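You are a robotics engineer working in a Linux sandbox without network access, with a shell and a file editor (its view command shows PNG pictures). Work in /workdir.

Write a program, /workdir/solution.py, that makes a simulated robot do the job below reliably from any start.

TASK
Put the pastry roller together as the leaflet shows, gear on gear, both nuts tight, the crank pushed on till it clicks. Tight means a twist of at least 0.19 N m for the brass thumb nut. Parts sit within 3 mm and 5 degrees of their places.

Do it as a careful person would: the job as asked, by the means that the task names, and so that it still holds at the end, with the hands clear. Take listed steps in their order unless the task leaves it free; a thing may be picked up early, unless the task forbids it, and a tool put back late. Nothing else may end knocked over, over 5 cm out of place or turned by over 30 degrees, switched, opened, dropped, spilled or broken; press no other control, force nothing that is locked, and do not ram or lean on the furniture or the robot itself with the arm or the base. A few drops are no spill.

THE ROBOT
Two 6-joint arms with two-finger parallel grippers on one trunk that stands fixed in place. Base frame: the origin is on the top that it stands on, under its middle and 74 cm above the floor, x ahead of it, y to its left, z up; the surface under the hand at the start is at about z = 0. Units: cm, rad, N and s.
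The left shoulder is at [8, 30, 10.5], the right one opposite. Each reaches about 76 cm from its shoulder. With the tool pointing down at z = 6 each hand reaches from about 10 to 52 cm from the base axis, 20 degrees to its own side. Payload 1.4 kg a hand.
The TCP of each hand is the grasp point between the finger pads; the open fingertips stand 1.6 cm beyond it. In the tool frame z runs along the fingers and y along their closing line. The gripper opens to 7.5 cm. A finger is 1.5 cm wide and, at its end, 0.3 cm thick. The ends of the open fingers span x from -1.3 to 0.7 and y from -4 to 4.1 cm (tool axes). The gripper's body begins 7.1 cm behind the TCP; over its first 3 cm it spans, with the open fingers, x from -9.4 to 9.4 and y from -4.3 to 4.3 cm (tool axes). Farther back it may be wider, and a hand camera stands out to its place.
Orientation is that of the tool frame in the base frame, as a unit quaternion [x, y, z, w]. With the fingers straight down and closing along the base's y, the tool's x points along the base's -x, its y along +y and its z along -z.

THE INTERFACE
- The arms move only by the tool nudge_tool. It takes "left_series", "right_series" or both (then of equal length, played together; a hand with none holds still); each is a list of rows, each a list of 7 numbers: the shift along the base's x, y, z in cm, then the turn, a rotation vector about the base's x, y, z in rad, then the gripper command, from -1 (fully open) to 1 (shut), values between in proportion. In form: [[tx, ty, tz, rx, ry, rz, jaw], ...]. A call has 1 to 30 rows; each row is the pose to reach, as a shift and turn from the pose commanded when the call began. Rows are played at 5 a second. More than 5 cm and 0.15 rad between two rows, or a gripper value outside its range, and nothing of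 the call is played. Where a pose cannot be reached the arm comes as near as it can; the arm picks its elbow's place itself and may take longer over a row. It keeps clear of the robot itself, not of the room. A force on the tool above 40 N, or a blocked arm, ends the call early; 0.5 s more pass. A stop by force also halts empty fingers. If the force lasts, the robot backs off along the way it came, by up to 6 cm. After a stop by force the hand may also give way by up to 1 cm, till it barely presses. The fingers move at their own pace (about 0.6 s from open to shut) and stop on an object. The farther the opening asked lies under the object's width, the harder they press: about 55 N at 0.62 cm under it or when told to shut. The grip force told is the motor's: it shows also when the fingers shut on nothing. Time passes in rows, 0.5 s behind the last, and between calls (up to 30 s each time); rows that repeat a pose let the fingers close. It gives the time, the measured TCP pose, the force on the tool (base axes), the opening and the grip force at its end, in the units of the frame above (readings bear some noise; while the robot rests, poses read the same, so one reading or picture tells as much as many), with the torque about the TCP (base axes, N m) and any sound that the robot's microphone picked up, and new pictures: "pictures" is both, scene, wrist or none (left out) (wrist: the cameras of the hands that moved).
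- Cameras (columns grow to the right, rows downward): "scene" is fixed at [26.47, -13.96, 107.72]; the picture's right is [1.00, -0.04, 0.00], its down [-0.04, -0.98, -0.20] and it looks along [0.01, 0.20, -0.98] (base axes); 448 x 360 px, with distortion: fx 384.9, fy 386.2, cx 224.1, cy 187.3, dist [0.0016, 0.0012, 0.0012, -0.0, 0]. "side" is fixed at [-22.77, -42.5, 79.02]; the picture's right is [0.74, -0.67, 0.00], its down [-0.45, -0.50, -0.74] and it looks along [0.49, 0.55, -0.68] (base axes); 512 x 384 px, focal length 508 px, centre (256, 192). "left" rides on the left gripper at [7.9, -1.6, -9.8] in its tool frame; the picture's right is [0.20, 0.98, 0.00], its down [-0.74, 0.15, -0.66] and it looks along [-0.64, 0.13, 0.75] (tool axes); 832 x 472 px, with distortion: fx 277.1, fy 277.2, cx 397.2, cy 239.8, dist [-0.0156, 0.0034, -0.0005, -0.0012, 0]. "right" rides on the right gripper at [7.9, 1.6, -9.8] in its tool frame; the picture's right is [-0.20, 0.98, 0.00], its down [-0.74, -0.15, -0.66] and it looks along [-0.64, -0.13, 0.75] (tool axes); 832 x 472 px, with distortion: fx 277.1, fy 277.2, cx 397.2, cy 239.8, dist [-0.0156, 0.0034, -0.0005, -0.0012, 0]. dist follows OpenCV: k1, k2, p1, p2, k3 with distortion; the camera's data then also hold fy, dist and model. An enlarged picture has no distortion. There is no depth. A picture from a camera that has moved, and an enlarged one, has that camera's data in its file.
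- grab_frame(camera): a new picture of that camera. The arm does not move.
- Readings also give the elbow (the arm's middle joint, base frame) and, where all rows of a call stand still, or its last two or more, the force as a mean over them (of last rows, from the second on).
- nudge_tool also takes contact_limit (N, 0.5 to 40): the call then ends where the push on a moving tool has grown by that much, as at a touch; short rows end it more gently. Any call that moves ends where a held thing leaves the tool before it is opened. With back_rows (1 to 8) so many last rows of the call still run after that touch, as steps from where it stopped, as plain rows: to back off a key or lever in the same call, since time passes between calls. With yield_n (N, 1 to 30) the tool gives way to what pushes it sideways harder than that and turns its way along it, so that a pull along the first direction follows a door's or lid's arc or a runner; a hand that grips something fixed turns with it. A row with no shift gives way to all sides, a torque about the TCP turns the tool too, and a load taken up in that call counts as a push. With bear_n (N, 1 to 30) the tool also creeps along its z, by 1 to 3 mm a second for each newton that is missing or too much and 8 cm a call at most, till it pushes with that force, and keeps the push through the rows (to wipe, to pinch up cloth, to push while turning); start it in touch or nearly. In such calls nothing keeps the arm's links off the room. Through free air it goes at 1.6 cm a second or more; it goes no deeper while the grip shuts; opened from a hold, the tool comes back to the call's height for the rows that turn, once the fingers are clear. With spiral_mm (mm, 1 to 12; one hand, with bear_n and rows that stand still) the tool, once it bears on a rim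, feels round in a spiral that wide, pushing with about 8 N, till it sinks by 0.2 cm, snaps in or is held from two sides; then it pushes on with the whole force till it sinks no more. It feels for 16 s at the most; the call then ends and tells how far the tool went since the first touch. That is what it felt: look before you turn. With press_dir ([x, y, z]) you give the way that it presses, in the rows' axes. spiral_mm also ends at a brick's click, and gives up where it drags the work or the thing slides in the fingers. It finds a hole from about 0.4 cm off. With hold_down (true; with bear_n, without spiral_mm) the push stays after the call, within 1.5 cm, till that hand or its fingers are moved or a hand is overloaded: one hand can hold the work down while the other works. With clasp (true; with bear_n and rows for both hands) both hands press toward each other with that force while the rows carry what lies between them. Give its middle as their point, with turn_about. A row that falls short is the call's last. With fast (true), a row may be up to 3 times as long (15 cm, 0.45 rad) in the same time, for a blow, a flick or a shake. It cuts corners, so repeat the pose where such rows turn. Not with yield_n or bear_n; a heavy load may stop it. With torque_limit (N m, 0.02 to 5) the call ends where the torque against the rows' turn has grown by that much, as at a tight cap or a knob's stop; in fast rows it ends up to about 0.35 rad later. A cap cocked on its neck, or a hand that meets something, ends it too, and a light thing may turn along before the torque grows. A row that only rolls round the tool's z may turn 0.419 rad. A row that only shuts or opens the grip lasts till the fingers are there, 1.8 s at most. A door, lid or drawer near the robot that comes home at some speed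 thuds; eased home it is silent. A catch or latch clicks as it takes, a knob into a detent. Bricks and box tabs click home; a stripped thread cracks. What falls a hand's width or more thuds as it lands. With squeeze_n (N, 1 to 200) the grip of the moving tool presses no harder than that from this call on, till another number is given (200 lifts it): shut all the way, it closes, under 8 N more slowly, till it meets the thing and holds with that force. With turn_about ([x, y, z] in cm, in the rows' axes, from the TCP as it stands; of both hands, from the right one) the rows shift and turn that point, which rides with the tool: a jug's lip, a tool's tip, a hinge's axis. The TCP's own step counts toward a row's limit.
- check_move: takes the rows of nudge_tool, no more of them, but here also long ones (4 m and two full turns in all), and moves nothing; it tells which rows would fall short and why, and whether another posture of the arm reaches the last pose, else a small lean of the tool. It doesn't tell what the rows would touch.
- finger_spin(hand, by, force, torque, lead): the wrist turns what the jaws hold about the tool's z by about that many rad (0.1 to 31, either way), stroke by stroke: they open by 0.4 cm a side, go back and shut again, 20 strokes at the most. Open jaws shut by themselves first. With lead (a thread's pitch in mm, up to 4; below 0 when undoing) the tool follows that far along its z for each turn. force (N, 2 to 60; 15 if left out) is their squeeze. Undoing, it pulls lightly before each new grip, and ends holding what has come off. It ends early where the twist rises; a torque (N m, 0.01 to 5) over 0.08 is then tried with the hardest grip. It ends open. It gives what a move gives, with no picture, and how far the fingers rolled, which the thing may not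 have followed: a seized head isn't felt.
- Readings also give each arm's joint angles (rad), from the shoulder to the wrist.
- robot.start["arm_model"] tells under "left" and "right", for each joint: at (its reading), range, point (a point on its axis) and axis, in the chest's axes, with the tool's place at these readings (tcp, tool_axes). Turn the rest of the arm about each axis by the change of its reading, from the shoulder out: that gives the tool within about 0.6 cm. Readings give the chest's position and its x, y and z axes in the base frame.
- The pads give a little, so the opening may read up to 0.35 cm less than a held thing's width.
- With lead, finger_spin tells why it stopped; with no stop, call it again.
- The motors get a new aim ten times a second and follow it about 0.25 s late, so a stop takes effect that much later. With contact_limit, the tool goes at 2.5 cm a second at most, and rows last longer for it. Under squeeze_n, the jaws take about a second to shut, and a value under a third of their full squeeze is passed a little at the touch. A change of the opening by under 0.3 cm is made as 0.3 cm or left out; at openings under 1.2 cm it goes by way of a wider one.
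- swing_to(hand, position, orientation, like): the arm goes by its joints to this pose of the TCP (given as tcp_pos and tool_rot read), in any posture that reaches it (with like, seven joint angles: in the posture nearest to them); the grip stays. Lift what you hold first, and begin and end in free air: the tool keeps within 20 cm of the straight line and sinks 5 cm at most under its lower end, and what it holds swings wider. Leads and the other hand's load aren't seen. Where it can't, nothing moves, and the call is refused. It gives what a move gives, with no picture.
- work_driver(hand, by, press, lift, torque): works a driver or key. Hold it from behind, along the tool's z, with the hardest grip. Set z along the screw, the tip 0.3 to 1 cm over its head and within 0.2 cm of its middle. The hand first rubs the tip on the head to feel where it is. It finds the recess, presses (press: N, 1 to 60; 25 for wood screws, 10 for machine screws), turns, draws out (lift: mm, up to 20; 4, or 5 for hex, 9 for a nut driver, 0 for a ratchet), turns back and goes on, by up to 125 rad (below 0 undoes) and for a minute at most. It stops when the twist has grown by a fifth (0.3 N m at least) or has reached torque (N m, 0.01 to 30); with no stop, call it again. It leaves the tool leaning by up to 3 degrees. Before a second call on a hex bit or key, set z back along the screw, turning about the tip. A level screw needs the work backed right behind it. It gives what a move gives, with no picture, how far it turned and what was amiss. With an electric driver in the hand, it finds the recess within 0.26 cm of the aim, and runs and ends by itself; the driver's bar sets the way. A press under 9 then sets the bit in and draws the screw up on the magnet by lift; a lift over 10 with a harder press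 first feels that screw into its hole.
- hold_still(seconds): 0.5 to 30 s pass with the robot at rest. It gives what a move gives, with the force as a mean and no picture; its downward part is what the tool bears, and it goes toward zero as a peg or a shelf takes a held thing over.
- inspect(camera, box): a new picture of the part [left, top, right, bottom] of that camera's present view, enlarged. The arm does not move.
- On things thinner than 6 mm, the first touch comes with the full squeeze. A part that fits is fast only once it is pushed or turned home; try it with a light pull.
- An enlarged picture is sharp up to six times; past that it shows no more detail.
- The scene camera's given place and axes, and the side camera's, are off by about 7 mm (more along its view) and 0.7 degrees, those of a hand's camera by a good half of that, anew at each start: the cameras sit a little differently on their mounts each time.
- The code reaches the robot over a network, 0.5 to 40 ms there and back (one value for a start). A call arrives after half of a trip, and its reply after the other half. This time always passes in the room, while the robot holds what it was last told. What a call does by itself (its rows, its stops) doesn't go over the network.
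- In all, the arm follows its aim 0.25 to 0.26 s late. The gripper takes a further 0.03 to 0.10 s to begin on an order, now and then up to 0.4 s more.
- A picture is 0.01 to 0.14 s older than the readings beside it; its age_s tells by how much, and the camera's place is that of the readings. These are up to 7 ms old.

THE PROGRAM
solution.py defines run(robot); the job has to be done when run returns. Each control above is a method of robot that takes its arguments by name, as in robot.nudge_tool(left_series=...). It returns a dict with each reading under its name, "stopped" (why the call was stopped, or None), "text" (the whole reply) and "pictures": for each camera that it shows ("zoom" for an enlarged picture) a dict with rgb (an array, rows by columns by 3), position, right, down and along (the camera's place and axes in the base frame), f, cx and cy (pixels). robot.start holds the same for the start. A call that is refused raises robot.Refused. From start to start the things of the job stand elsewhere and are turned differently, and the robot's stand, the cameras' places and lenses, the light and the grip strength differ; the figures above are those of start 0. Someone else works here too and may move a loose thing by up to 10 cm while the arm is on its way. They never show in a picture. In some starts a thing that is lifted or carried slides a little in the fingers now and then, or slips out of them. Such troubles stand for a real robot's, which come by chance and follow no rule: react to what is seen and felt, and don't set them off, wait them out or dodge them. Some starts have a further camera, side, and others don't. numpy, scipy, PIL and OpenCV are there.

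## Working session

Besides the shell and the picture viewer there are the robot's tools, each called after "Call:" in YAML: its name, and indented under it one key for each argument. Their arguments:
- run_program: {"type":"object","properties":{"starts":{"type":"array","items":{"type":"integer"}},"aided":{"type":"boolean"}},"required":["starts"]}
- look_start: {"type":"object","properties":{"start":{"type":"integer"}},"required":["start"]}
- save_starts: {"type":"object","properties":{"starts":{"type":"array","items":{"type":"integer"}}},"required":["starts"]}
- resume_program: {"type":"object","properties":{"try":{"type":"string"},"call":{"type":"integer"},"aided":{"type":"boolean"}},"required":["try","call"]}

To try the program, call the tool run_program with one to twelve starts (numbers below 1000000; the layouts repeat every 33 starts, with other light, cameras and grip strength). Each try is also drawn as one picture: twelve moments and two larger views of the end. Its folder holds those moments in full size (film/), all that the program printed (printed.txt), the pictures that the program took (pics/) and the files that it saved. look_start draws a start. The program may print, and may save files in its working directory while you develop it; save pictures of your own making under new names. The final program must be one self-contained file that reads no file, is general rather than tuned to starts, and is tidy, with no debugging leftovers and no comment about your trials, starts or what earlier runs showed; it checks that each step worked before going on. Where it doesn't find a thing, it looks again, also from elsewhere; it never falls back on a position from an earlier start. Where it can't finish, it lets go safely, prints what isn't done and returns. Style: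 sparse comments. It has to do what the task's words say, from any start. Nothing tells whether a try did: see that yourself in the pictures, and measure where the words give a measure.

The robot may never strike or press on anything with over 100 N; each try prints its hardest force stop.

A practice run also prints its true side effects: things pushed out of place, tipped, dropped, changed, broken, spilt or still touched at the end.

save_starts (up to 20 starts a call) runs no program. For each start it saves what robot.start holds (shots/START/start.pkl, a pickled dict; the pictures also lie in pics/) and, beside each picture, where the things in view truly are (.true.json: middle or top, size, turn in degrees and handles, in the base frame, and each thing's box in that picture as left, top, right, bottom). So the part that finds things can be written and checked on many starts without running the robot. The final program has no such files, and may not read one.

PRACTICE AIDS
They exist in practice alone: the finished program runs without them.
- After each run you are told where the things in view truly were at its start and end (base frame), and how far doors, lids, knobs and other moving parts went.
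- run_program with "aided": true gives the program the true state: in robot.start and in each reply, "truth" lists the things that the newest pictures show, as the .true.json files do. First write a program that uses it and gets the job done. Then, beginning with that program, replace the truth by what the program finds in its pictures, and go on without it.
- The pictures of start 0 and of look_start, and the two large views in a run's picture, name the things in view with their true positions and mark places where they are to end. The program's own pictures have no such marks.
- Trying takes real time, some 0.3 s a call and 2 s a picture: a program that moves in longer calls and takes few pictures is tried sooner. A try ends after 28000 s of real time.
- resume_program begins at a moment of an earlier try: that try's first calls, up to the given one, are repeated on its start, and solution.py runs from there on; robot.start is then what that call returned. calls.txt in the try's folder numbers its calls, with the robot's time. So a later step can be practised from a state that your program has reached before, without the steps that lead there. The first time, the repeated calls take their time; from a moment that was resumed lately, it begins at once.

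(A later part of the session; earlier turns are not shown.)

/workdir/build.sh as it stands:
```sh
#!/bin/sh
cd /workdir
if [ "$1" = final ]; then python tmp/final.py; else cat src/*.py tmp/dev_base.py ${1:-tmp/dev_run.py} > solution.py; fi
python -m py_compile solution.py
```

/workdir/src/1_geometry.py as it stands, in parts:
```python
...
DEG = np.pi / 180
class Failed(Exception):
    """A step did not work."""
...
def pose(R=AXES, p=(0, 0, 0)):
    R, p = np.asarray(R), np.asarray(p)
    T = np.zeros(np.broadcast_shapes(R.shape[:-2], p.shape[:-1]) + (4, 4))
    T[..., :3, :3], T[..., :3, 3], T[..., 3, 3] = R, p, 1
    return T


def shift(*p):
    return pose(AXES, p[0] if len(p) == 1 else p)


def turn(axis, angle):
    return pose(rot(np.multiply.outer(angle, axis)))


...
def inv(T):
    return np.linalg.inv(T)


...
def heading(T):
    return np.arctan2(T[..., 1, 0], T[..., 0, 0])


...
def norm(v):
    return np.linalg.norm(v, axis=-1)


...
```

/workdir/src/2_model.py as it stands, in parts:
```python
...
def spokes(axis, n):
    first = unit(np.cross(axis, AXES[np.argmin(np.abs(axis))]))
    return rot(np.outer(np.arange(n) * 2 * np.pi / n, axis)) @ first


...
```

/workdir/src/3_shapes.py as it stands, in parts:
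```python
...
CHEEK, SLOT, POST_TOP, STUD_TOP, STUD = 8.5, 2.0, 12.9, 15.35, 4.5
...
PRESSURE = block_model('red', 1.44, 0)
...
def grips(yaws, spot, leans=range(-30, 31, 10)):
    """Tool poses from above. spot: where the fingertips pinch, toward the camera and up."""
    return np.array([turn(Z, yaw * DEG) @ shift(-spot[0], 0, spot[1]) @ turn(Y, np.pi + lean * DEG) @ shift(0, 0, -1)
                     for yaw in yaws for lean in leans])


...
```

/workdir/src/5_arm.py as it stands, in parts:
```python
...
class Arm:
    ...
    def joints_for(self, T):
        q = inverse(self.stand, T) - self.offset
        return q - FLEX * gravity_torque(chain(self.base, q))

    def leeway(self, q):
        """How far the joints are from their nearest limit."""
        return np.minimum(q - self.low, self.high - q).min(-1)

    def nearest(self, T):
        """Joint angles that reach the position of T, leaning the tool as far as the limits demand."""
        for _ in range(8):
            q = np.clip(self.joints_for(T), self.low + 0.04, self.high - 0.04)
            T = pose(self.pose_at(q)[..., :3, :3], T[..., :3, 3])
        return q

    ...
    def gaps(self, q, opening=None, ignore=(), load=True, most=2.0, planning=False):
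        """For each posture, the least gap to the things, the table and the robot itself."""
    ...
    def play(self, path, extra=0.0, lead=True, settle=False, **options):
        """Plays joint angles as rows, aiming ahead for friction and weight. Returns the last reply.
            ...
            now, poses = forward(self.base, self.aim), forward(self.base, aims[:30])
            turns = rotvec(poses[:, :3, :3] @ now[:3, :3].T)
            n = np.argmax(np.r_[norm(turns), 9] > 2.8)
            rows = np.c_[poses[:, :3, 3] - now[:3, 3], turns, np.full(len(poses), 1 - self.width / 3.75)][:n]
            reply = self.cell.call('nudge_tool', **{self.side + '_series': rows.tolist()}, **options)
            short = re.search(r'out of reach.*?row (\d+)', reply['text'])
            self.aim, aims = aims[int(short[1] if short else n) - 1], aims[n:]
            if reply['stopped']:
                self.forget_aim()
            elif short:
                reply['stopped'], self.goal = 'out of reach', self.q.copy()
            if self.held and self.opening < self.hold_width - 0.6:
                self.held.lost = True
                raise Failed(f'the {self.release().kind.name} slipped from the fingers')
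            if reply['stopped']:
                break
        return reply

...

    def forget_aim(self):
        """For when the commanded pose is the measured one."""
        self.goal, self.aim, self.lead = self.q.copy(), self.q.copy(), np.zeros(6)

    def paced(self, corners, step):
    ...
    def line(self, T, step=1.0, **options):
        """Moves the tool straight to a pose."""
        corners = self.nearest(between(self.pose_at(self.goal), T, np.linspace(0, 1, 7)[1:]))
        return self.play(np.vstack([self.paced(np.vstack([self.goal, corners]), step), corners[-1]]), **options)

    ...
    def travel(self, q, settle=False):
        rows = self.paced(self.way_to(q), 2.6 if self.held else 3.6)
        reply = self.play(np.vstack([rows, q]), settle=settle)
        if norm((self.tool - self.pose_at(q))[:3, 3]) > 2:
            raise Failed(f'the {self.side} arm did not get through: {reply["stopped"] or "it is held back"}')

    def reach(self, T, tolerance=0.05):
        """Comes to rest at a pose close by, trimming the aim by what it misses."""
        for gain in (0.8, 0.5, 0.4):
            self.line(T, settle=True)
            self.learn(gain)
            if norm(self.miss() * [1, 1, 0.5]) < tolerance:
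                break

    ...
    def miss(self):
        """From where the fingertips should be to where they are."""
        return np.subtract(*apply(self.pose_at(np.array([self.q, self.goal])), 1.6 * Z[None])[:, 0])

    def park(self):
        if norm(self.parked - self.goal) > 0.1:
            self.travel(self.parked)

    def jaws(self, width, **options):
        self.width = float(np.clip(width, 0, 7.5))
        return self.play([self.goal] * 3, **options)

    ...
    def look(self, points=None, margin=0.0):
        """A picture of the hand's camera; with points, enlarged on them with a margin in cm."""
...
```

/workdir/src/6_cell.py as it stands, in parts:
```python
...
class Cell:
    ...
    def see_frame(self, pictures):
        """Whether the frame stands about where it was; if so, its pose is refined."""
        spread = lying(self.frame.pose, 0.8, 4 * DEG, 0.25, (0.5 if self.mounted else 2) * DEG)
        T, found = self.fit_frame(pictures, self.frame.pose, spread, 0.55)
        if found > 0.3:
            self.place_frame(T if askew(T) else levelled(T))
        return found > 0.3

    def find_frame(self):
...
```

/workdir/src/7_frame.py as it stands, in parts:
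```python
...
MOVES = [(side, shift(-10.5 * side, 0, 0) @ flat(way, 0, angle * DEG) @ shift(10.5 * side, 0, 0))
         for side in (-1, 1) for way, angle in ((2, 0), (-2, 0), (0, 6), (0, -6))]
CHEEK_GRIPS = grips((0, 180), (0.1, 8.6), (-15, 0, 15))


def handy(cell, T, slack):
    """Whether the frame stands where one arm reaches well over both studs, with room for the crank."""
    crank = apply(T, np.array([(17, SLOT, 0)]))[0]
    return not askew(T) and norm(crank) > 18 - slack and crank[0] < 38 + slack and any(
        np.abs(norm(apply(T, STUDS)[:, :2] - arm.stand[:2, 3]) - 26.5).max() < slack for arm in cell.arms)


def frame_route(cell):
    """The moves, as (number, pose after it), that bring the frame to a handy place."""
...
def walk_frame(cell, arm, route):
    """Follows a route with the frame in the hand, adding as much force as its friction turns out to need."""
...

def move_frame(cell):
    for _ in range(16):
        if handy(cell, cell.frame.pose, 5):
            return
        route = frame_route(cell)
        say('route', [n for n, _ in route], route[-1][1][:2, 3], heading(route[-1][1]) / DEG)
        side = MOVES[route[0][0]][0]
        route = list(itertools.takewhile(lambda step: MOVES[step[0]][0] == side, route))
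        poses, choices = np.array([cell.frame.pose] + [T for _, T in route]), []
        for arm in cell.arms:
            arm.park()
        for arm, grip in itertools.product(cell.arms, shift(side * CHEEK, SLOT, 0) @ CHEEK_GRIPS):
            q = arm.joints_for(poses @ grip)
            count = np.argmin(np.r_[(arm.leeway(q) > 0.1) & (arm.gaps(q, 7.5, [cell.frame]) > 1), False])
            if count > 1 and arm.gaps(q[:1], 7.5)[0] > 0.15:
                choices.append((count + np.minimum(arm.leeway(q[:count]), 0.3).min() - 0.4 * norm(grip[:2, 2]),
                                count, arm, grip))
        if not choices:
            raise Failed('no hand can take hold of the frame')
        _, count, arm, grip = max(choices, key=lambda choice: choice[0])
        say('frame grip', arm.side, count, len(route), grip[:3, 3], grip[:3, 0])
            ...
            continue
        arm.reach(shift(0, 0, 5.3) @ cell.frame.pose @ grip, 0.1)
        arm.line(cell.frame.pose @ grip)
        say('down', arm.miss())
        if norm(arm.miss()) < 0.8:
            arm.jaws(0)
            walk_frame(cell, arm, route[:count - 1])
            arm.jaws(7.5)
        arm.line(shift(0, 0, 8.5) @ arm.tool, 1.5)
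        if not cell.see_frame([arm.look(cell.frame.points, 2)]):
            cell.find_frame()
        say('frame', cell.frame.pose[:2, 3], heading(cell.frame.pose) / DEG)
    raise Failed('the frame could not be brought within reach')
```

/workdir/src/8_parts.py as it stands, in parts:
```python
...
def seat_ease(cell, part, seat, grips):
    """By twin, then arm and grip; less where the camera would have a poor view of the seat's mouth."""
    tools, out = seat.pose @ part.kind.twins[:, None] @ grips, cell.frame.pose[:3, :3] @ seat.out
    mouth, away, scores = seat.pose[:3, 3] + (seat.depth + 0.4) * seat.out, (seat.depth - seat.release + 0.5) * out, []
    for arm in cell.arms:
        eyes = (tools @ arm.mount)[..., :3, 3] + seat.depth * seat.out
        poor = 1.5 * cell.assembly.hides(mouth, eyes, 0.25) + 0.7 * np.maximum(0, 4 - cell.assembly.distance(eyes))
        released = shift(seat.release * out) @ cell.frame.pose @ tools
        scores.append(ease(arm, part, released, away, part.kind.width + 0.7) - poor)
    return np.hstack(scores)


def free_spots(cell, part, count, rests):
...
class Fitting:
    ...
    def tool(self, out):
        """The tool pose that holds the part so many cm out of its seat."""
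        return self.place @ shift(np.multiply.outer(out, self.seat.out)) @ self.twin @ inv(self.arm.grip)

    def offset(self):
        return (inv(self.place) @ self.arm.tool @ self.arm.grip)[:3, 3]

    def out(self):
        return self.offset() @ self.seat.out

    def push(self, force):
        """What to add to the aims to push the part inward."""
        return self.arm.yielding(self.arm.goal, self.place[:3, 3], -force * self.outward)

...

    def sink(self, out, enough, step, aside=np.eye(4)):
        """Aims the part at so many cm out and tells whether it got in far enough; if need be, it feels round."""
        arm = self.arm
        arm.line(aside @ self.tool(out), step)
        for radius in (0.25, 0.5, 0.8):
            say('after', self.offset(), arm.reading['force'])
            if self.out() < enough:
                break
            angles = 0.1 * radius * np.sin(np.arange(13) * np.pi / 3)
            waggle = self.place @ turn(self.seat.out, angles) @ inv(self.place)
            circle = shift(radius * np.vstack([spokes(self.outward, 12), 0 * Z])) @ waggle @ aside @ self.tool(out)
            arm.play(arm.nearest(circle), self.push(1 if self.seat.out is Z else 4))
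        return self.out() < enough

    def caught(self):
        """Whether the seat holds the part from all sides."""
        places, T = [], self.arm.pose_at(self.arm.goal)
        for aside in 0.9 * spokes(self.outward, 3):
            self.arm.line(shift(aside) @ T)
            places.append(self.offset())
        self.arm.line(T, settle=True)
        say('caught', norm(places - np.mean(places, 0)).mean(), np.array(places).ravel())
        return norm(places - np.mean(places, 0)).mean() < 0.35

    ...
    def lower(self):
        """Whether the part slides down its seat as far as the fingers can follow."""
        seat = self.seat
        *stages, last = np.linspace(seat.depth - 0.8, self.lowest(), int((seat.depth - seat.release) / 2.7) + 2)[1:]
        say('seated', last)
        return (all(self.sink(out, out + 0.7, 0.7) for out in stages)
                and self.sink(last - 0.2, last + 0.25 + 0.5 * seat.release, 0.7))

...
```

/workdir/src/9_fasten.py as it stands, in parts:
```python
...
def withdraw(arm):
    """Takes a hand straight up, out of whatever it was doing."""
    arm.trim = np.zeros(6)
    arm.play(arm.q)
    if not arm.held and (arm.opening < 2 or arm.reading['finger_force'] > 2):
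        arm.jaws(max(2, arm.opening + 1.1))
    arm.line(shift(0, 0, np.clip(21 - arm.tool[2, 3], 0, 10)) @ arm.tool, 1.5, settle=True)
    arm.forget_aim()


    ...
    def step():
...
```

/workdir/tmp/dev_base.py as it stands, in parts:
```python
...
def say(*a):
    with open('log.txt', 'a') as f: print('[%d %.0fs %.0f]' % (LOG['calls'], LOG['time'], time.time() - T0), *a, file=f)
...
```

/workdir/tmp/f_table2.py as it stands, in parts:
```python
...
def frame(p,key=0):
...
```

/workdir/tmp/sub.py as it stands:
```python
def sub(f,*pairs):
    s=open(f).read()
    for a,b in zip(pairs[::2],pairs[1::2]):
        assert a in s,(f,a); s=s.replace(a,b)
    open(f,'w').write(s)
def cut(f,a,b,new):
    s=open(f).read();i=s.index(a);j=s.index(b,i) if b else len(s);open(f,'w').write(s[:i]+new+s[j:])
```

```bash
cd /workdir/tmp && cat > ed.py <<'E'
from sub import *
f='../src/7_frame.py'
cut(f,'def move_frame(',None,'''def frame_grip(cell, side, poses, missed):
    """The arm and the grip on a cheek that take the frame through most of the poses, and through how many."""
    choices = []
    for arm, number in itertools.product(cell.arms, range(len(CHEEK_GRIPS))):
        grip = shift(side * CHEEK, SLOT, 0) @ CHEEK_GRIPS[number]
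        q, above = arm.joints_for(poses @ grip), arm.joints_for(OVER_CHEEK @ poses[0] @ grip)
        count = np.argmin(np.r_[(arm.leeway(q) > 0.1) & (arm.gaps(q, 7.5, [cell.frame]) > 1), False])
        if count > 1 and arm.gaps(q[:1], 7.5)[0] > 0.15:
            worth = count + np.minimum(arm.leeway(q[:count]), 0.3).min() - 0.4 * norm(grip[:2, 2])
            doubt = max(0, -arm.leeway(above)) + missed.count((arm, grip.tolist()))
            choices.append((worth - 10 * doubt, arm, grip, count))
    if not choices:
        raise Failed('no hand can take hold of the frame')
    return max(choices, key=lambda choice: choice[0])[1:]


def move_frame(cell):
    missed = []
    for _ in range(16):
        if handy(cell, cell.frame.pose, 5):
            return
        route = frame_route(cell)
        say('route', [n for n, _ in route], route[-1][1][:2, 3], heading(route[-1][1]) / DEG)
        side = MOVES[route[0][0]][0]
        route = list(itertools.takewhile(lambda step: MOVES[step[0]][0] == side, route))
        for arm in cell.arms:
            arm.park()
        arm, grip, count = frame_grip(cell, side, np.array([cell.frame.pose] + [T for _, T in route]), missed)
        say('frame grip', arm.side, count, len(route), grip[:3, 3], grip[:3, 0])
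        arm.width, arm.trim = 7.5, np.zeros(6)
        arm.travel(arm.nearest(shift(0, 0, 8.5) @ cell.frame.pose @ grip), settle=True)
        if not cell.see_frame([arm.look(cell.frame.points, 2)]):
            cell.find_frame()
            continue
        arm.reach(OVER_CHEEK @ cell.frame.pose @ grip, 0.1)
        arm.line(cell.frame.pose @ grip)
        say('down', arm.miss())
        if norm(arm.miss()) < 0.8:
            arm.jaws(0)
            walk_frame(cell, arm, route[:count - 1])
            arm.jaws(7.5)
        else:
            missed.append((arm, grip.tolist()))
        arm.line(shift(0, 0, 8.5) @ arm.tool, 1.5)
        if not cell.see_frame([arm.look(cell.frame.points, 2)]):
            cell.find_frame()
        say('frame', cell.frame.pose[:2, 3], heading(cell.frame.pose) / DEG)
    raise Failed('the frame could not be brought within reach')
''')
sub(f,'''    for arm, number in itertools.product(cell.arms, range(len(CHEEK_GRIPS))):
        grip = shift(side * CHEEK, SLOT, 0) @ CHEEK_GRIPS[number]
''','''    for arm, grip in itertools.product(cell.arms, shift(side * CHEEK, SLOT, 0) @ CHEEK_GRIPS):
''',"CHEEK_GRIPS = grips((0, 180), (0.1, 8.6), (-15, 0, 15))\n","CHEEK_GRIPS, OVER_CHEEK = grips((0, 180), (0.1, 8.6), (-15, 0, 15)), shift(0, 0, 5.3)\n")

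f='../src/5_arm.py'
sub(f,'''                self.forget_aim()
''','''                self.goal, self.aim, self.lead = self.q.copy(), self.q.copy(), np.zeros(6)
''','''    def forget_aim(self):
        """For when the commanded pose is the measured one."""
        self.goal, self.aim, self.lead = self.q.copy(), self.q.copy(), np.zeros(6)
''','''    def rezero(self):
        """Comes to rest in free air, and puts what it misses there down to a drift of the commanded pose."""
        self.trim = np.zeros(6)
        self.play(self.goal, settle=True)
        self.aim, self.goal = self.aim + self.q - self.goal, self.q.copy()
''')
f='../src/9_fasten.py'
sub(f,''' @ arm.tool, 1.5, settle=True)
    arm.forget_aim()
''',''' @ arm.tool, 1.5)
    arm.rezero()
''','''    for arm in cell.arms:
        if norm(arm.goal - arm.parked) > 0.1:
            withdraw(arm)
    cell.find_frame()
''','''    for arm in cell.arms:
        if norm(arm.goal - arm.parked) > 0.1:
            withdraw(arm)
    cell.find_frame()
    for arm in cell.arms:
        arm.park()
        arm.rezero()
''')
f='../src/8_parts.py'
cut(f,'    def sink(self','    def caught(','''    def feel_round(self, T, radius):
        """Circles about a tool pose with a light push."""
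        angles = 0.1 * radius * np.sin(np.arange(13) * np.pi / 3)
        waggle = self.place @ turn(self.seat.out, angles) @ inv(self.place)
        circle = shift(radius * np.vstack([spokes(self.outward, 12), 0 * Z])) @ waggle @ T
        self.arm.play(self.arm.nearest(circle), self.push(1 if self.seat.out is Z else 4))

    def sink(self, out, enough, step, aside=np.eye(4)):
        """Aims the part at so many cm out and tells whether it got in far enough; if need be, it feels round."""
        self.arm.line(aside @ self.tool(out), step)
        for radius in (0.25, 0.5, 0.8):
            say('after', self.offset(), self.arm.reading['force'])
            if self.out() < enough:
                break
            self.feel_round(aside @ self.tool(out), radius)
        return self.out() < enough

''')
sub(f,'''        seat = self.seat
        *stages, last''','''        seat = self.seat
        if self.part.model is PRESSURE and self.out() > seat.depth - 0.7:  # its flange may lie on the roller's end
            self.feel_round(self.tool(seat.depth - 0.8), 0.25)
            say('felt', self.offset())
        *stages, last''')
E
python ed.py && cd .. && grep -n forget_aim src/*.py tmp/dev_base.py; sed -i 's/^        self.aim, self.goal = self.aim + self.q - self.goal, self.q.copy()/        say("rezero", self.side, self.miss(), (self.goal - self.q) * 1000)\n&/' src/5_arm.py && ./build.sh final && ./build.sh tmp/x1.py
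```

```text
2161 lines
```

Call:
run_program:
  starts: [173,174,175,176,177,178,179,180,181,182,183,193]

```text
start 173: the program ran to its end; ended at 1468 s after 652 calls; force stops 0; side effects: none; picture: runs/039_start173/film.png
truly, at the start (base frame, cm): dough roller frame middle [36.8, 15.4, 7.8], turned 10.0 degrees; brass bearing middle [23.2, 43.1, 1.3], turned -90.0 degrees; brass bearing middle [30.0, 43.1, 1.3], turned -90.0 degrees; spacer block middle [23.2, 36.7, 2.3], turned -90.0 degrees; spacer block middle [30.0, 36.7, 2.3], turned -90.0 degrees; pressure block middle [23.2, 30.3, 1.1], turned -90.0 degrees; pressure block middle [30.0, 30.3, 1.1], turned -90.0 degrees; long-axle roller middle [30.2, -17.6, 2.3], turned 175.0 degrees; short-axle roller middle [23.3, -15.9, 2.3], turned 175.0 degrees; feed table middle [41.1, -13.0, 4.2], turned -94.0 degrees; cheek cap middle [40.7, 43.2, 1.0], turned -90.0 degrees; cheek cap middle [40.7, 37.4, 1.0], turned -90.0 degrees; crank middle [39.3, -25.9, 1.5], turned -4.0 degrees; brass thumb nut middle [37.2, 30.7, 1.2], turned -90.0 degrees; brass thumb nut middle [43.7, 30.6, 1.2], turned -90.0 degrees; grey tray middle [33.7, 36.7, 0.6], turned -90.0 degrees
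truly, at the end (base frame, cm): dough roller frame middle [28.0, 11.5, 7.8], turned 44.0 degrees; brass bearing middle [32.7, 18.8, 7.1], turned -135.0 degrees; brass bearing middle [20.6, 6.9, 7.1], turned -135.0 degrees; spacer block middle [32.7, 18.9, 9.9], turned 45.0 degrees; spacer block middle [20.6, 6.9, 9.9], turned -135.0 degrees; pressure block middle [32.7, 18.8, 12.5], turned -135.0 degrees; pressure block middle [20.5, 6.9, 12.5], turned -136.0 degrees; long-axle roller middle [27.1, 13.2, 7.4], turned -46.0 degrees; short-axle roller middle [26.3, 12.6, 11.2], turned -46.0 degrees; feed table middle [30.9, 8.6, 5.3], turned -135.0 degrees; cheek cap middle [20.5, 6.9, 13.8], turned -136.0 degrees; cheek cap middle [32.7, 18.7, 13.8], turned -135.0 degrees; crank middle [36.8, 22.8, 5.2], turned 135.0 degrees; brass thumb nut middle [18.8, 8.7, 15.1], turned -142.0 degrees; brass thumb nut middle [31.0, 20.6, 15.1], turned -101.0 degrees; yellow t-shirt middle [21.2, -50.0, 2.2], its own corners (two of the hem, then the upper outer ends) [[16.1, -52.3, 0.3], [21.6, -49.4, 0.2], [24.4, -56.2, 0.1], [16.8, -38.5, 0.2]], the middle of its top edge [25.7, -46.5, 0.2], 22% lying open
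Mishap: the pressure block is not where it was.
The pastry roller is put together.

start 174: the program ran to its end; ended at 1517 s after 678 calls; force stops 0; side effects: none; picture: runs/039_start174/film.png
truly, at the start (base frame, cm): dough roller frame middle [31.4, 8.7, 7.8], turned 141.0 degrees; brass bearing middle [23.5, 44.2, 1.3], turned -94.0 degrees; brass bearing middle [30.3, 43.8, 1.3], turned -94.0 degrees; spacer block middle [23.1, 37.8, 2.3], turned -94.0 degrees; spacer block middle [29.9, 37.4, 2.3], turned -94.0 degrees; pressure block middle [22.7, 31.4, 1.1], turned -94.0 degrees; pressure block middle [29.5, 31.0, 1.1], turned -94.0 degrees; long-axle roller middle [31.3, -21.3, 2.3], turned 180.0 degrees; short-axle roller middle [24.3, -20.4, 2.3], turned -177.0 degrees; feed table middle [41.8, -19.6, 4.2], turned 20.0 degrees; cheek cap middle [41.0, 43.2, 1.0], turned -94.0 degrees; cheek cap middle [40.6, 37.4, 1.0], turned -94.0 degrees; crank middle [41.3, -28.4, 1.5], turned 2.0 degrees; brass thumb nut middle [36.7, 30.9, 1.2], turned -94.0 degrees; brass thumb nut middle [43.2, 30.5, 1.2], turned -94.0 degrees; grey tray middle [33.6, 37.1, 0.6], turned -94.0 degrees
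truly, at the end (base frame, cm): dough roller frame middle [28.2, 10.7, 7.8], turned 54.0 degrees; brass bearing middle [21.5, 5.0, 7.1], turned -126.0 degrees; brass bearing middle [31.6, 18.7, 7.1], turned -126.0 degrees; spacer block middle [31.5, 18.8, 9.9], turned 54.0 degrees; spacer block middle [21.5, 5.0, 9.9], turned -126.0 degrees; pressure block middle [31.5, 18.7, 12.5], turned -126.0 degrees; pressure block middle [21.5, 5.0, 12.5], turned -126.0 degrees; long-axle roller middle [26.9, 12.3, 7.4], turned -36.0 degrees; short-axle roller middle [26.2, 11.3, 11.2], turned -36.0 degrees; feed table middle [31.4, 8.4, 5.3], turned 54.0 degrees; cheek cap middle [21.5, 4.9, 13.8], turned -126.0 degrees; cheek cap middle [31.5, 18.7, 13.8], turned -126.0 degrees; crank middle [34.8, 23.3, 5.2], turned 144.0 degrees; brass thumb nut middle [29.5, 20.2, 15.1], turned -157.0 degrees; brass thumb nut middle [19.5, 6.5, 15.1], turned -121.0 degrees; yellow t-shirt middle [21.2, -50.0, 2.2], its own corners (two of the hem, then the upper outer ends) [[16.1, -52.3, 0.3], [21.6, -49.4, 0.2], [24.4, -56.2, 0.1], [16.8, -38.5, 0.2]], the middle of its top edge [25.7, -46.5, 0.2], 22% lying open
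Mishap: the spacer is not where it was.
The pastry roller is put together.

start 175: the program ran to its end; ended at 1496 s after 654 calls; force stops 0; side effects: none; picture: runs/039_start175/film.png
truly, at the start (base frame, cm): dough roller frame middle [37.5, 10.8, 7.8], turned -2.0 degrees; brass bearing middle [24.0, 43.4, 1.3], turned -90.0 degrees; brass bearing middle [30.8, 43.4, 1.3], turned -90.0 degrees; spacer block middle [24.0, 37.0, 2.3], turned -90.0 degrees; spacer block middle [30.8, 37.0, 2.3], turned -90.0 degrees; pressure block middle [24.0, 30.6, 1.1], turned -90.0 degrees; pressure block middle [30.8, 30.6, 1.1], turned -90.0 degrees; long-axle roller middle [31.5, -20.4, 2.3], turned 179.0 degrees; short-axle roller middle [24.5, -19.2, 2.3], turned -179.0 degrees; feed table middle [40.7, -12.6, 4.2], turned 129.0 degrees; cheek cap middle [41.5, 43.6, 1.0], turned -90.0 degrees; cheek cap middle [41.5, 37.8, 1.0], turned -90.0 degrees; crank middle [41.1, -27.9, 1.5], turned 0.0 degrees; brass thumb nut middle [38.0, 31.0, 1.2], turned -90.0 degrees; brass thumb nut middle [44.5, 31.0, 1.2], turned -90.0 degrees; grey tray middle [34.5, 37.0, 0.6], turned -90.0 degrees
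truly, at the end (base frame, cm): dough roller frame middle [23.0, 7.1, 7.8], turned 23.0 degrees; brass bearing middle [30.0, 12.4, 7.1], turned -156.0 degrees; brass bearing middle [14.4, 5.6, 7.1], turned -157.0 degrees; spacer block middle [30.1, 12.4, 9.9], turned 24.0 degrees; spacer block middle [14.4, 5.6, 9.9], turned -157.0 degrees; pressure block middle [30.1, 12.3, 12.5], turned -156.0 degrees; pressure block middle [14.4, 5.6, 12.5], turned -157.0 degrees; long-axle roller middle [22.8, 9.1, 7.4], turned -67.0 degrees; short-axle roller middle [21.6, 8.7, 11.2], turned -66.0 degrees; feed table middle [24.6, 3.5, 5.3], turned -156.0 degrees; cheek cap middle [14.4, 5.6, 13.8], turned -156.0 degrees; cheek cap middle [30.0, 12.3, 13.8], turned -156.0 degrees; crank middle [35.1, 14.9, 5.2], turned 114.0 degrees; brass thumb nut middle [13.5, 7.9, 15.1], turned -151.0 degrees; brass thumb nut middle [29.1, 14.6, 15.1], turned -67.0 degrees; yellow t-shirt middle [21.2, -50.0, 2.2], its own corners (two of the hem, then the upper outer ends) [[16.1, -52.3, 0.3], [21.6, -49.4, 0.2], [24.4, -56.2, 0.1], [16.8, -38.5, 0.2]], the middle of its top edge [25.7, -46.5, 0.2], 22% lying open
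Mishap: the bearing is not where it was.
The pastry roller is put together.

start 176: the program ran to its end; ended at 1545 s after 678 calls; force stops 0; side effects: none; picture: runs/039_start176/film.png
truly, at the start (base frame, cm): dough roller frame middle [34.9, 9.3, 7.8], turned -59.0 degrees; brass bearing middle [23.3, 43.1, 1.3], turned -91.0 degrees; brass bearing middle [30.1, 42.9, 1.3], turned -91.0 degrees; spacer block middle [23.1, 36.7, 2.3], turned -91.0 degrees; spacer block middle [29.9, 36.5, 2.3], turned -91.0 degrees; pressure block middle [23.0, 30.3, 1.1], turned -91.0 degrees; pressure block middle [29.8, 30.1, 1.1], turned -91.0 degrees; long-axle roller middle [29.4, -20.6, 2.3], turned -177.0 degrees; short-axle roller middle [22.4, -20.0, 2.3], turned -174.0 degrees; feed table middle [42.1, -14.3, 4.2], turned 101.0 degrees; cheek cap middle [40.8, 42.8, 1.0], turned -91.0 degrees; cheek cap middle [40.7, 37.0, 1.0], turned -91.0 degrees; crank middle [39.7, -27.3, 1.5], turned 5.0 degrees; brass thumb nut middle [37.0, 30.3, 1.2], turned -91.0 degrees; brass thumb nut middle [43.5, 30.2, 1.2], turned -91.0 degrees; grey tray middle [33.6, 36.4, 0.6], turned -91.0 degrees
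truly, at the end (base frame, cm): dough roller frame middle [25.5, 7.3, 7.8], turned 34.0 degrees; brass bearing middle [17.3, 4.2, 7.1], turned -145.0 degrees; brass bearing middle [31.3, 13.8, 7.1], turned -145.0 degrees; spacer block middle [31.3, 13.7, 9.9], turned 34.0 degrees; spacer block middle [17.3, 4.2, 9.9], turned -146.0 degrees; pressure block middle [31.4, 13.8, 12.5], turned -146.0 degrees; pressure block middle [17.3, 4.2, 12.5], turned -146.0 degrees; long-axle roller middle [24.8, 9.3, 7.4], turned -56.0 degrees; short-axle roller middle [23.9, 8.7, 11.2], turned -56.0 degrees; feed table middle [27.7, 4.0, 5.3], turned 34.0 degrees; cheek cap middle [17.3, 4.1, 13.8], turned -145.0 degrees; cheek cap middle [31.3, 13.8, 13.8], turned -145.0 degrees; crank middle [36.0, 17.0, 5.2], turned 125.0 degrees; brass thumb nut middle [30.0, 15.8, 15.1], turned -152.0 degrees; brass thumb nut middle [15.9, 6.3, 15.1], turned 63.0 degrees; yellow t-shirt middle [21.2, -50.0, 2.2], its own corners (two of the hem, then the upper outer ends) [[16.1, -52.3, 0.3], [21.6, -49.4, 0.2], [24.4, -56.2, 0.1], [16.8, -38.5, 0.2]], the middle of its top edge [25.7, -46.5, 0.2], 22% lying open
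The pastry roller is put together.

start 177: the program ran to its end; ended at 2270 s after 925 calls; force stops 0; side effects: none; picture: runs/039_start177/film.png
truly, at the start (base frame, cm): dough roller frame middle [29.8, -17.5, 7.8], turned 161.0 degrees; brass bearing middle [22.8, 11.8, 1.3], turned -86.0 degrees; brass bearing middle [29.6, 12.3, 1.3], turned -86.0 degrees; spacer block middle [23.3, 5.5, 2.3], turned -86.0 degrees; spacer block middle [30.0, 5.9, 2.3], turned -86.0 degrees; pressure block middle [23.7, -0.9, 1.1], turned -86.0 degrees; pressure block middle [30.5, -0.5, 1.1], turned -86.0 degrees; long-axle roller middle [30.6, -48.1, 2.3], turned 178.0 degrees; short-axle roller middle [23.6, -46.9, 2.3], turned -179.0 degrees; feed table middle [39.8, -44.7, 4.2], turned -3.0 degrees; cheek cap middle [40.3, 13.2, 1.0], turned -86.0 degrees; cheek cap middle [40.7, 7.4, 1.0], turned -86.0 degrees; crank middle [40.4, -55.5, 1.5], turned 0.0 degrees; brass thumb nut middle [37.6, 0.4, 1.2], turned -86.0 degrees; brass thumb nut middle [44.1, 0.8, 1.2], turned -86.0 degrees; yellow t-shirt middle [21.2, -80.0, 2.2], its own corners (two of the hem, then the upper outer ends) [[16.1, -82.3, 0.3], [21.6, -79.4, 0.2], [24.4, -86.2, 0.1], [16.8, -68.5, 0.2]], the middle of its top edge [25.7, -76.5, 0.2], 22% lying open
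truly, at the end (base frame, cm): dough roller frame middle [33.1, -18.5, 7.8], turned 141.0 degrees; brass bearing middle [38.5, -25.4, 7.1], turned -39.0 degrees; brass bearing middle [25.2, -14.7, 7.1], turned 141.0 degrees; spacer block middle [25.2, -14.7, 9.9], turned -39.0 degrees; spacer block middle [38.5, -25.4, 9.9], turned -39.0 degrees; pressure block middle [25.3, -14.7, 12.5], turned -39.0 degrees; pressure block middle [38.5, -25.3, 12.5], turned -39.0 degrees; long-axle roller middle [31.2, -19.5, 7.4], turned 51.0 degrees; short-axle roller middle [32.3, -20.3, 11.2], turned 51.0 degrees; feed table middle [35.6, -15.3, 5.3], turned -39.0 degrees; cheek cap middle [25.3, -14.7, 13.8], turned 142.0 degrees; cheek cap middle [38.6, -25.4, 13.8], turned -39.0 degrees; crank middle [20.6, -11.0, 5.2], turned -128.0 degrees; brass thumb nut middle [36.9, -27.3, 15.1], turned -139.0 degrees; brass thumb nut middle [23.7, -16.7, 15.1], turned -137.0 degrees; cream tray middle [32.5, -48.1, 0.6], turned -90.0 degrees
truly, parts that move: kitchen light switch slides from 0 (shut) to 4 (open) mm: -0 at the start, -0 to -0 on the way, -0 at the end
Mishap: the short roller stuck on its way in.
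Mishap: the short roller stuck on its way in.
Mishap: the crank is not where it was.
Mishap: no hand can bring the crank to its place.
Mishap: no hand can bring the crank to its place.
Mishap: no hand can bring the crank to its place.
Mishap: no hand can bring the crank to its place.
Mishap: no hand can bring the crank to its place.
Mishap: no hand can bring the crank to its place.
Mishap: no hand can bring the crank to its place.
The pastry roller is put together.

start 178: the program ran to its end; ended at 1675 s after 684 calls; force stops 0; side effects: none; picture: runs/039_start178/film.png
truly, at the start (base frame, cm): dough roller frame middle [35.5, 15.4, 7.8], turned -5.0 degrees; brass bearing middle [22.4, 43.4, 1.3], turned -90.0 degrees; brass bearing middle [29.2, 43.4, 1.3], turned -90.0 degrees; spacer block middle [22.4, 37.0, 2.3], turned -90.0 degrees; spacer block middle [29.2, 37.0, 2.3], turned -90.0 degrees; pressure block middle [22.4, 30.6, 1.1], turned -90.0 degrees; pressure block middle [29.2, 30.6, 1.1], turned -90.0 degrees; long-axle roller middle [29.5, -20.0, 2.3], turned 171.0 degrees; short-axle roller middle [22.8, -17.7, 2.3], turned 172.0 degrees; feed table middle [41.1, -14.2, 4.2], turned -120.0 degrees; cheek cap middle [39.9, 43.7, 1.0], turned -90.0 degrees; cheek cap middle [39.9, 37.9, 1.0], turned -90.0 degrees; crank middle [37.9, -28.8, 1.5], turned -9.0 degrees; brass thumb nut middle [36.4, 31.0, 1.2], turned -90.0 degrees; brass thumb nut middle [42.9, 31.1, 1.2], turned -90.0 degrees; grey tray middle [32.9, 37.0, 0.6], turned -90.0 degrees
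truly, at the end (base frame, cm): dough roller frame middle [26.5, 9.3, 7.8], turned 29.0 degrees; brass bearing middle [18.0, 6.9, 7.1], turned -151.0 degrees; brass bearing middle [32.9, 15.1, 7.1], turned -151.0 degrees; spacer block middle [32.9, 15.1, 9.9], turned -151.0 degrees; spacer block middle [18.0, 6.9, 9.9], turned -151.0 degrees; pressure block middle [33.0, 15.1, 12.5], turned -151.0 degrees; pressure block middle [18.1, 6.9, 12.5], turned -150.0 degrees; long-axle roller middle [26.0, 11.4, 7.4], turned -61.0 degrees; short-axle roller middle [25.1, 10.7, 11.2], turned -61.0 degrees; feed table middle [28.4, 5.8, 5.3], turned -151.0 degrees; cheek cap middle [32.9, 15.1, 13.8], turned -151.0 degrees; cheek cap middle [18.0, 6.9, 13.8], turned -151.0 degrees; crank middle [38.0, 17.8, 5.2], turned -61.0 degrees; brass thumb nut middle [31.8, 17.3, 15.1], turned -52.0 degrees; brass thumb nut middle [16.9, 9.1, 15.1], turned -159.0 degrees; yellow t-shirt middle [21.2, -50.0, 2.2], its own corners (two of the hem, then the upper outer ends) [[16.1, -52.3, 0.3], [21.6, -49.4, 0.2], [24.4, -56.2, 0.1], [16.8, -38.5, 0.2]], the middle of its top edge [25.7, -46.5, 0.2], 22% lying open
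Mishap: the pressure block is not where it was.
The pastry roller is put together.

start 179: the program ran to its end; ended at 1631 s after 707 calls; force stops 0; side effects: none; picture: runs/039_start179/film.png
truly, at the start (base frame, cm): dough roller frame middle [36.2, 9.4, 7.8], turned -73.0 degrees; brass bearing middle [23.6, 43.0, 1.3], turned -92.0 degrees; brass bearing middle [30.4, 42.8, 1.3], turned -92.0 degrees; spacer block middle [23.4, 36.6, 2.3], turned -92.0 degrees; spacer block middle [30.2, 36.4, 2.3], turned -92.0 degrees; pressure block middle [23.2, 30.2, 1.1], turned -92.0 degrees; pressure block middle [30.0, 30.0, 1.1], turned -92.0 degrees; long-axle roller middle [30.9, -20.0, 2.3], turned 177.0 degrees; short-axle roller middle [24.0, -18.6, 2.3], turned 179.0 degrees; feed table middle [46.9, -15.6, 4.0], turned -4.0 degrees; cheek cap middle [41.1, 42.7, 1.0], turned -92.0 degrees; cheek cap middle [40.9, 36.9, 1.0], turned -92.0 degrees; crank middle [40.4, -27.9, 1.5], turned -2.0 degrees; brass thumb nut middle [37.2, 30.2, 1.2], turned -92.0 degrees; brass thumb nut middle [43.7, 30.0, 1.2], turned -92.0 degrees; grey tray middle [33.9, 36.3, 0.6], turned -92.0 degrees
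truly, at the end (base frame, cm): dough roller frame middle [21.7, 8.1, 7.8], turned 33.0 degrees; brass bearing middle [13.4, 5.1, 7.1], turned 33.0 degrees; brass bearing middle [27.8, 14.3, 7.1], turned 33.0 degrees; spacer block middle [27.8, 14.4, 9.9], turned 33.0 degrees; spacer block middle [13.4, 5.1, 9.9], turned -147.0 degrees; pressure block middle [27.8, 14.3, 12.5], turned -147.0 degrees; pressure block middle [13.4, 5.1, 12.5], turned -147.0 degrees; long-axle roller middle [21.1, 10.0, 7.4], turned -57.0 degrees; short-axle roller middle [20.3, 9.5, 11.2], turned -58.0 degrees; feed table middle [23.8, 4.7, 5.3], turned 33.0 degrees; cheek cap middle [27.7, 14.3, 13.8], turned -147.0 degrees; cheek cap middle [13.4, 5.2, 13.8], turned -147.0 degrees; crank middle [32.5, 17.4, 5.2], turned 123.0 degrees; brass thumb nut middle [12.1, 7.3, 15.1], turned -174.0 degrees; brass thumb nut middle [26.4, 16.5, 15.1], turned 148.0 degrees; yellow t-shirt middle [21.2, -50.0, 2.2], its own corners (two of the hem, then the upper outer ends) [[16.1, -52.3, 0.3], [21.6, -49.4, 0.2], [24.4, -56.2, 0.1], [16.8, -38.5, 0.2]], the middle of its top edge [25.7, -46.5, 0.2], 22% lying open
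Mishap: the spacer is not where it was.
The pastry roller is put together.

start 180: the program ran to its end; ended at 1240 s after 581 calls; force stops 0; side effects: none; picture: runs/039_start180/film.png
truly, at the start (base frame, cm): dough roller frame middle [28.5, -19.0, 7.8], turned -36.0 degrees; brass bearing middle [23.7, 13.6, 1.3], turned -94.0 degrees; brass bearing middle [30.5, 13.2, 1.3], turned -94.0 degrees; spacer block middle [23.3, 7.2, 2.3], turned -94.0 degrees; spacer block middle [30.1, 6.8, 2.3], turned -94.0 degrees; pressure block middle [22.9, 0.8, 1.1], turned -94.0 degrees; pressure block middle [29.7, 0.4, 1.1], turned -94.0 degrees; long-axle roller middle [31.1, -51.1, 2.3], turned -177.0 degrees; short-axle roller middle [24.0, -50.3, 2.3], turned -176.0 degrees; feed table middle [45.2, -45.9, 4.0], turned 177.0 degrees; cheek cap middle [41.2, 12.7, 1.0], turned -94.0 degrees; cheek cap middle [40.9, 6.9, 1.0], turned -94.0 degrees; crank middle [41.3, -57.9, 1.5], turned 4.0 degrees; brass thumb nut middle [36.9, 0.4, 1.2], turned -94.0 degrees; brass thumb nut middle [43.4, -0.1, 1.2], turned -94.0 degrees; roller leaflet middle [60.0, -20.0, 13.3], turned -90.0 degrees
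truly, at the end (base frame, cm): dough roller frame middle [28.1, -21.1, 7.8], turned -48.0 degrees; brass bearing middle [23.9, -13.4, 7.1], turned -48.0 degrees; brass bearing middle [35.3, -26.1, 7.1], turned -48.0 degrees; spacer block middle [35.3, -26.1, 9.9], turned -48.0 degrees; spacer block middle [23.9, -13.4, 9.9], turned -48.0 degrees; pressure block middle [23.9, -13.5, 12.5], turned -48.0 degrees; pressure block middle [35.3, -26.0, 12.5], turned -48.0 degrees; long-axle roller middle [30.0, -20.2, 7.4], turned -138.0 degrees; short-axle roller middle [29.3, -19.4, 11.2], turned 42.0 degrees; feed table middle [25.2, -23.8, 5.3], turned 132.0 degrees; cheek cap middle [35.3, -26.0, 13.8], turned 132.0 degrees; cheek cap middle [23.8, -13.5, 13.8], turned -48.0 degrees; crank middle [39.2, -30.1, 5.2], turned 42.0 degrees; brass thumb nut middle [25.8, -11.8, 15.1], turned -46.0 degrees; brass thumb nut middle [37.2, -24.4, 15.1], turned -109.0 degrees; cream tray middle [32.9, -51.0, 0.6], turned -86.0 degrees
The pastry roller is put together.

start 181: the program ran to its end; ended at 1449 s after 641 calls; force stops 0; side effects: none; picture: runs/039_start181/film.png
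truly, at the start (base frame, cm): dough roller frame middle [34.7, 5.8, 7.8], turned 15.0 degrees; brass bearing middle [24.0, 43.4, 1.3], turned -90.0 degrees; brass bearing middle [30.8, 43.4, 1.3], turned -90.0 degrees; spacer block middle [24.0, 37.0, 2.3], turned -90.0 degrees; spacer block middle [30.8, 37.0, 2.3], turned -90.0 degrees; pressure block middle [24.0, 30.6, 1.1], turned -90.0 degrees; pressure block middle [30.8, 30.6, 1.1], turned -90.0 degrees; long-axle roller middle [29.4, -20.0, 2.3], turned 179.0 degrees; short-axle roller middle [22.4, -18.9, 2.3], turned -179.0 degrees; feed table middle [43.4, -17.4, 4.0], turned 6.0 degrees; cheek cap middle [41.5, 43.6, 1.0], turned -90.0 degrees; cheek cap middle [41.5, 37.8, 1.0], turned -90.0 degrees; crank middle [39.2, -27.4, 1.5], turned 1.0 degrees; brass thumb nut middle [38.0, 31.0, 1.2], turned -90.0 degrees; brass thumb nut middle [44.5, 31.0, 1.2], turned -90.0 degrees; grey tray middle [34.5, 37.0, 0.6], turned -90.0 degrees
truly, at the end (base frame, cm): dough roller frame middle [30.4, 12.0, 7.8], turned 43.0 degrees; brass bearing middle [22.7, 7.6, 7.1], turned -137.0 degrees; brass bearing middle [35.3, 19.3, 7.1], turned -137.0 degrees; spacer block middle [35.2, 19.2, 9.9], turned 43.0 degrees; spacer block middle [22.7, 7.6, 9.9], turned -137.0 degrees; pressure block middle [35.3, 19.2, 12.5], turned -137.0 degrees; pressure block middle [22.8, 7.6, 12.5], turned -137.0 degrees; long-axle roller middle [29.4, 13.8, 7.4], turned -47.0 degrees; short-axle roller middle [28.6, 12.9, 11.2], turned -47.0 degrees; feed table middle [33.1, 9.0, 5.3], turned 43.0 degrees; cheek cap middle [35.3, 19.2, 13.8], turned -137.0 degrees; cheek cap middle [22.8, 7.6, 13.8], turned -137.0 degrees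; crank middle [39.3, 23.1, 5.2], turned 133.0 degrees; brass thumb nut middle [33.6, 21.1, 15.1], turned -161.0 degrees; brass thumb nut middle [21.1, 9.5, 15.1], turned -130.0 degrees; yellow t-shirt middle [21.2, -50.0, 2.2], its own corners (two of the hem, then the upper outer ends) [[16.1, -52.3, 0.3], [21.6, -49.4, 0.2], [24.4, -56.2, 0.1], [16.8, -38.5, 0.2]], the middle of its top edge [25.7, -46.5, 0.2], 22% lying open
Mishap: the bearing is not where it was.
The pastry roller is put together.

start 182: the program ran to its end; ended at 1390 s after 617 calls; force stops 0; side effects: none; picture: runs/039_start182/film.png
truly, at the start (base frame, cm): dough roller frame middle [36.4, 15.1, 7.8], turned 9.0 degrees; brass bearing middle [24.0, 43.4, 1.3], turned -90.0 degrees; brass bearing middle [30.8, 43.4, 1.3], turned -90.0 degrees; spacer block middle [24.0, 37.0, 2.3], turned -90.0 degrees; spacer block middle [30.8, 37.0, 2.3], turned -90.0 degrees; pressure block middle [24.0, 30.6, 1.1], turned -90.0 degrees; pressure block middle [30.8, 30.6, 1.1], turned -90.0 degrees; long-axle roller middle [29.4, -20.1, 2.3], turned -168.0 degrees; short-axle roller middle [22.3, -20.4, 2.3], turned -169.0 degrees; feed table middle [38.5, -12.5, 4.2], turned -78.0 degrees; cheek cap middle [41.5, 43.6, 1.0], turned -90.0 degrees; cheek cap middle [41.5, 37.8, 1.0], turned -90.0 degrees; crank middle [40.4, -25.4, 1.5], turned 12.0 degrees; brass thumb nut middle [38.0, 31.0, 1.2], turned -90.0 degrees; brass thumb nut middle [44.5, 31.0, 1.2], turned -90.0 degrees; grey tray middle [34.5, 37.0, 0.6], turned -90.0 degrees
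truly, at the end (base frame, cm): dough roller frame middle [24.9, 9.1, 7.8], turned 35.0 degrees; brass bearing middle [16.8, 5.8, 7.1], turned -145.0 degrees; brass bearing middle [30.7, 15.6, 7.1], turned -145.0 degrees; spacer block middle [30.7, 15.6, 9.9], turned 35.0 degrees; spacer block middle [16.8, 5.8, 9.9], turned -145.0 degrees; pressure block middle [30.7, 15.6, 12.5], turned -145.0 degrees; pressure block middle [16.8, 5.8, 12.5], turned -145.0 degrees; long-axle roller middle [24.3, 11.0, 7.4], turned -55.0 degrees; short-axle roller middle [23.3, 10.3, 11.2], turned -55.0 degrees; feed table middle [27.3, 5.8, 5.3], turned -145.0 degrees; cheek cap middle [30.7, 15.5, 13.8], turned -145.0 degrees; cheek cap middle [16.8, 5.8, 13.8], turned -145.0 degrees; crank middle [35.4, 18.9, 5.2], turned 125.0 degrees; brass thumb nut middle [29.3, 17.7, 15.1], turned -81.0 degrees; brass thumb nut middle [15.4, 7.9, 15.1], turned 145.0 degrees; yellow t-shirt middle [21.2, -50.0, 2.2], its own corners (two of the hem, then the upper outer ends) [[16.1, -52.3, 0.3], [21.6, -49.4, 0.2], [24.4, -56.2, 0.1], [16.8, -38.5, 0.2]], the middle of its top edge [25.7, -46.5, 0.2], 22% lying open
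The pastry roller is put together.

start 183: the program ran to its end; ended at 1357 s after 604 calls; force stops 0; side effects: none; picture: runs/039_start183/film.png
truly, at the start (base frame, cm): dough roller frame middle [36.2, -20.1, 7.8], turned 141.0 degrees; brass bearing middle [23.4, 12.0, 1.3], turned -91.0 degrees; brass bearing middle [30.2, 11.9, 1.3], turned -91.0 degrees; spacer block middle [23.3, 5.6, 2.3], turned -91.0 degrees; spacer block middle [30.1, 5.5, 2.3], turned -91.0 degrees; pressure block middle [23.2, -0.8, 1.1], turned -91.0 degrees; pressure block middle [30.0, -0.9, 1.1], turned -91.0 degrees; long-axle roller middle [29.8, -50.4, 2.3], turned -170.0 degrees; short-axle roller middle [22.7, -50.4, 2.3], turned -171.0 degrees; feed table middle [39.2, -43.2, 4.2], turned -80.0 degrees; cheek cap middle [40.9, 11.9, 1.0], turned -91.0 degrees; cheek cap middle [40.8, 6.1, 1.0], turned -91.0 degrees; crank middle [40.6, -56.1, 1.5], turned 10.0 degrees; brass thumb nut middle [37.2, -0.6, 1.2], turned -91.0 degrees; brass thumb nut middle [43.7, -0.7, 1.2], turned -91.0 degrees; roller leaflet middle [60.0, -20.0, 13.3], turned -90.0 degrees
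truly, at the end (base frame, cm): dough roller frame middle [32.6, -21.1, 7.8], turned 122.0 degrees; brass bearing middle [26.5, -15.0, 7.1], turned -58.0 degrees; brass bearing middle [35.4, -29.5, 7.1], turned -58.0 degrees; spacer block middle [26.4, -14.9, 9.9], turned -58.0 degrees; spacer block middle [35.4, -29.4, 9.9], turned -58.0 degrees; pressure block middle [35.4, -29.4, 12.5], turned -58.0 degrees; pressure block middle [26.4, -14.9, 12.5], turned -58.0 degrees; long-axle roller middle [30.6, -21.7, 7.4], turned 32.0 degrees; short-axle roller middle [31.3, -22.7, 11.2], turned 32.0 degrees; feed table middle [36.0, -19.0, 5.3], turned -58.0 degrees; cheek cap middle [26.5, -15.0, 13.8], turned -58.0 degrees; cheek cap middle [35.4, -29.5, 13.8], turned -58.0 degrees; crank middle [23.4, -10.1, 5.2], turned -148.0 degrees; brass thumb nut middle [33.2, -30.7, 15.1], turned -150.0 degrees; brass thumb nut middle [24.3, -16.2, 15.1], turned -126.0 degrees; cream tray middle [31.7, -50.0, 0.6], turned -80.0 degrees
The pastry roller is put together.

start 193: the program ran to its end; ended at 2729 s after 1081 calls; force stops 0; side effects: none; picture: runs/039_start193/film.png
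truly, at the start (base frame, cm): dough roller frame middle [27.5, 10.0, 7.8], turned -139.0 degrees; brass bearing middle [24.0, 43.4, 1.3], turned -90.0 degrees; brass bearing middle [30.8, 43.4, 1.3], turned -90.0 degrees; spacer block middle [24.0, 37.0, 2.3], turned -90.0 degrees; spacer block middle [30.8, 37.0, 2.3], turned -90.0 degrees; pressure block middle [24.0, 30.6, 1.1], turned -90.0 degrees; pressure block middle [30.8, 30.6, 1.1], turned -90.0 degrees; long-axle roller middle [32.5, -20.5, 2.3], turned 179.0 degrees; short-axle roller middle [25.5, -19.3, 2.3], turned -179.0 degrees; feed table middle [39.9, -10.2, 4.0], turned 74.0 degrees; cheek cap middle [41.5, 43.6, 1.0], turned -90.0 degrees; cheek cap middle [41.5, 37.8, 1.0], turned -90.0 degrees; crank middle [42.2, -28.0, 1.5], turned 0.0 degrees; brass thumb nut middle [38.0, 31.0, 1.2], turned -90.0 degrees; brass thumb nut middle [44.5, 31.0, 1.2], turned -90.0 degrees; grey tray middle [34.5, 37.0, 0.6], turned -90.0 degrees
truly, at the end (base frame, cm): dough roller frame middle [18.5, 2.9, 7.8], turned 10.0 degrees; brass bearing middle [26.5, 6.4, 7.1], turned -170.0 degrees; brass bearing middle [9.8, 3.5, 7.1], turned -170.0 degrees; spacer block middle [26.5, 6.4, 9.9], turned -170.0 degrees; spacer block middle [9.8, 3.5, 9.9], turned -170.0 degrees; pressure block middle [26.6, 6.4, 12.5], turned -170.0 degrees; pressure block middle [9.8, 3.4, 12.5], turned -170.0 degrees; long-axle roller middle [18.7, 5.0, 7.4], turned 100.0 degrees; short-axle roller middle [17.5, 4.9, 11.2], turned -80.0 degrees; feed table middle [19.2, -1.0, 5.3], turned 10.0 degrees; cheek cap middle [26.6, 6.4, 13.8], turned -170.0 degrees; cheek cap middle [9.8, 3.5, 13.8], turned -170.0 degrees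; crank middle [38.5, 8.9, 1.1], turned 26.0 degrees; brass thumb nut middle [9.4, 5.9, 15.1], turned -152.0 degrees; brass thumb nut middle [26.1, 8.9, 15.1], turned -140.0 degrees; yellow t-shirt middle [21.2, -50.0, 2.2], its own corners (two of the hem, then the upper outer ends) [[16.1, -52.3, 0.3], [21.6, -49.4, 0.2], [24.4, -56.2, 0.1], [16.8, -38.5, 0.2]], the middle of its top edge [25.7, -46.5, 0.2], 22% lying open
Mishap: the frame is not where it was.
Mishap: the frame is not where it was.
Mishap: the frame is not where it was.
Mishap: the frame is not where it was.
Mishap: the frame is not where it was.
Mishap: the frame is not where it was.
Mishap: the frame is not where it was.
Mishap: the frame is not where it was.
Mishap: the frame is not where it was.
Mishap: the frame is not where it was.
Stopped: too many mishaps. Not mounted: crank.
```

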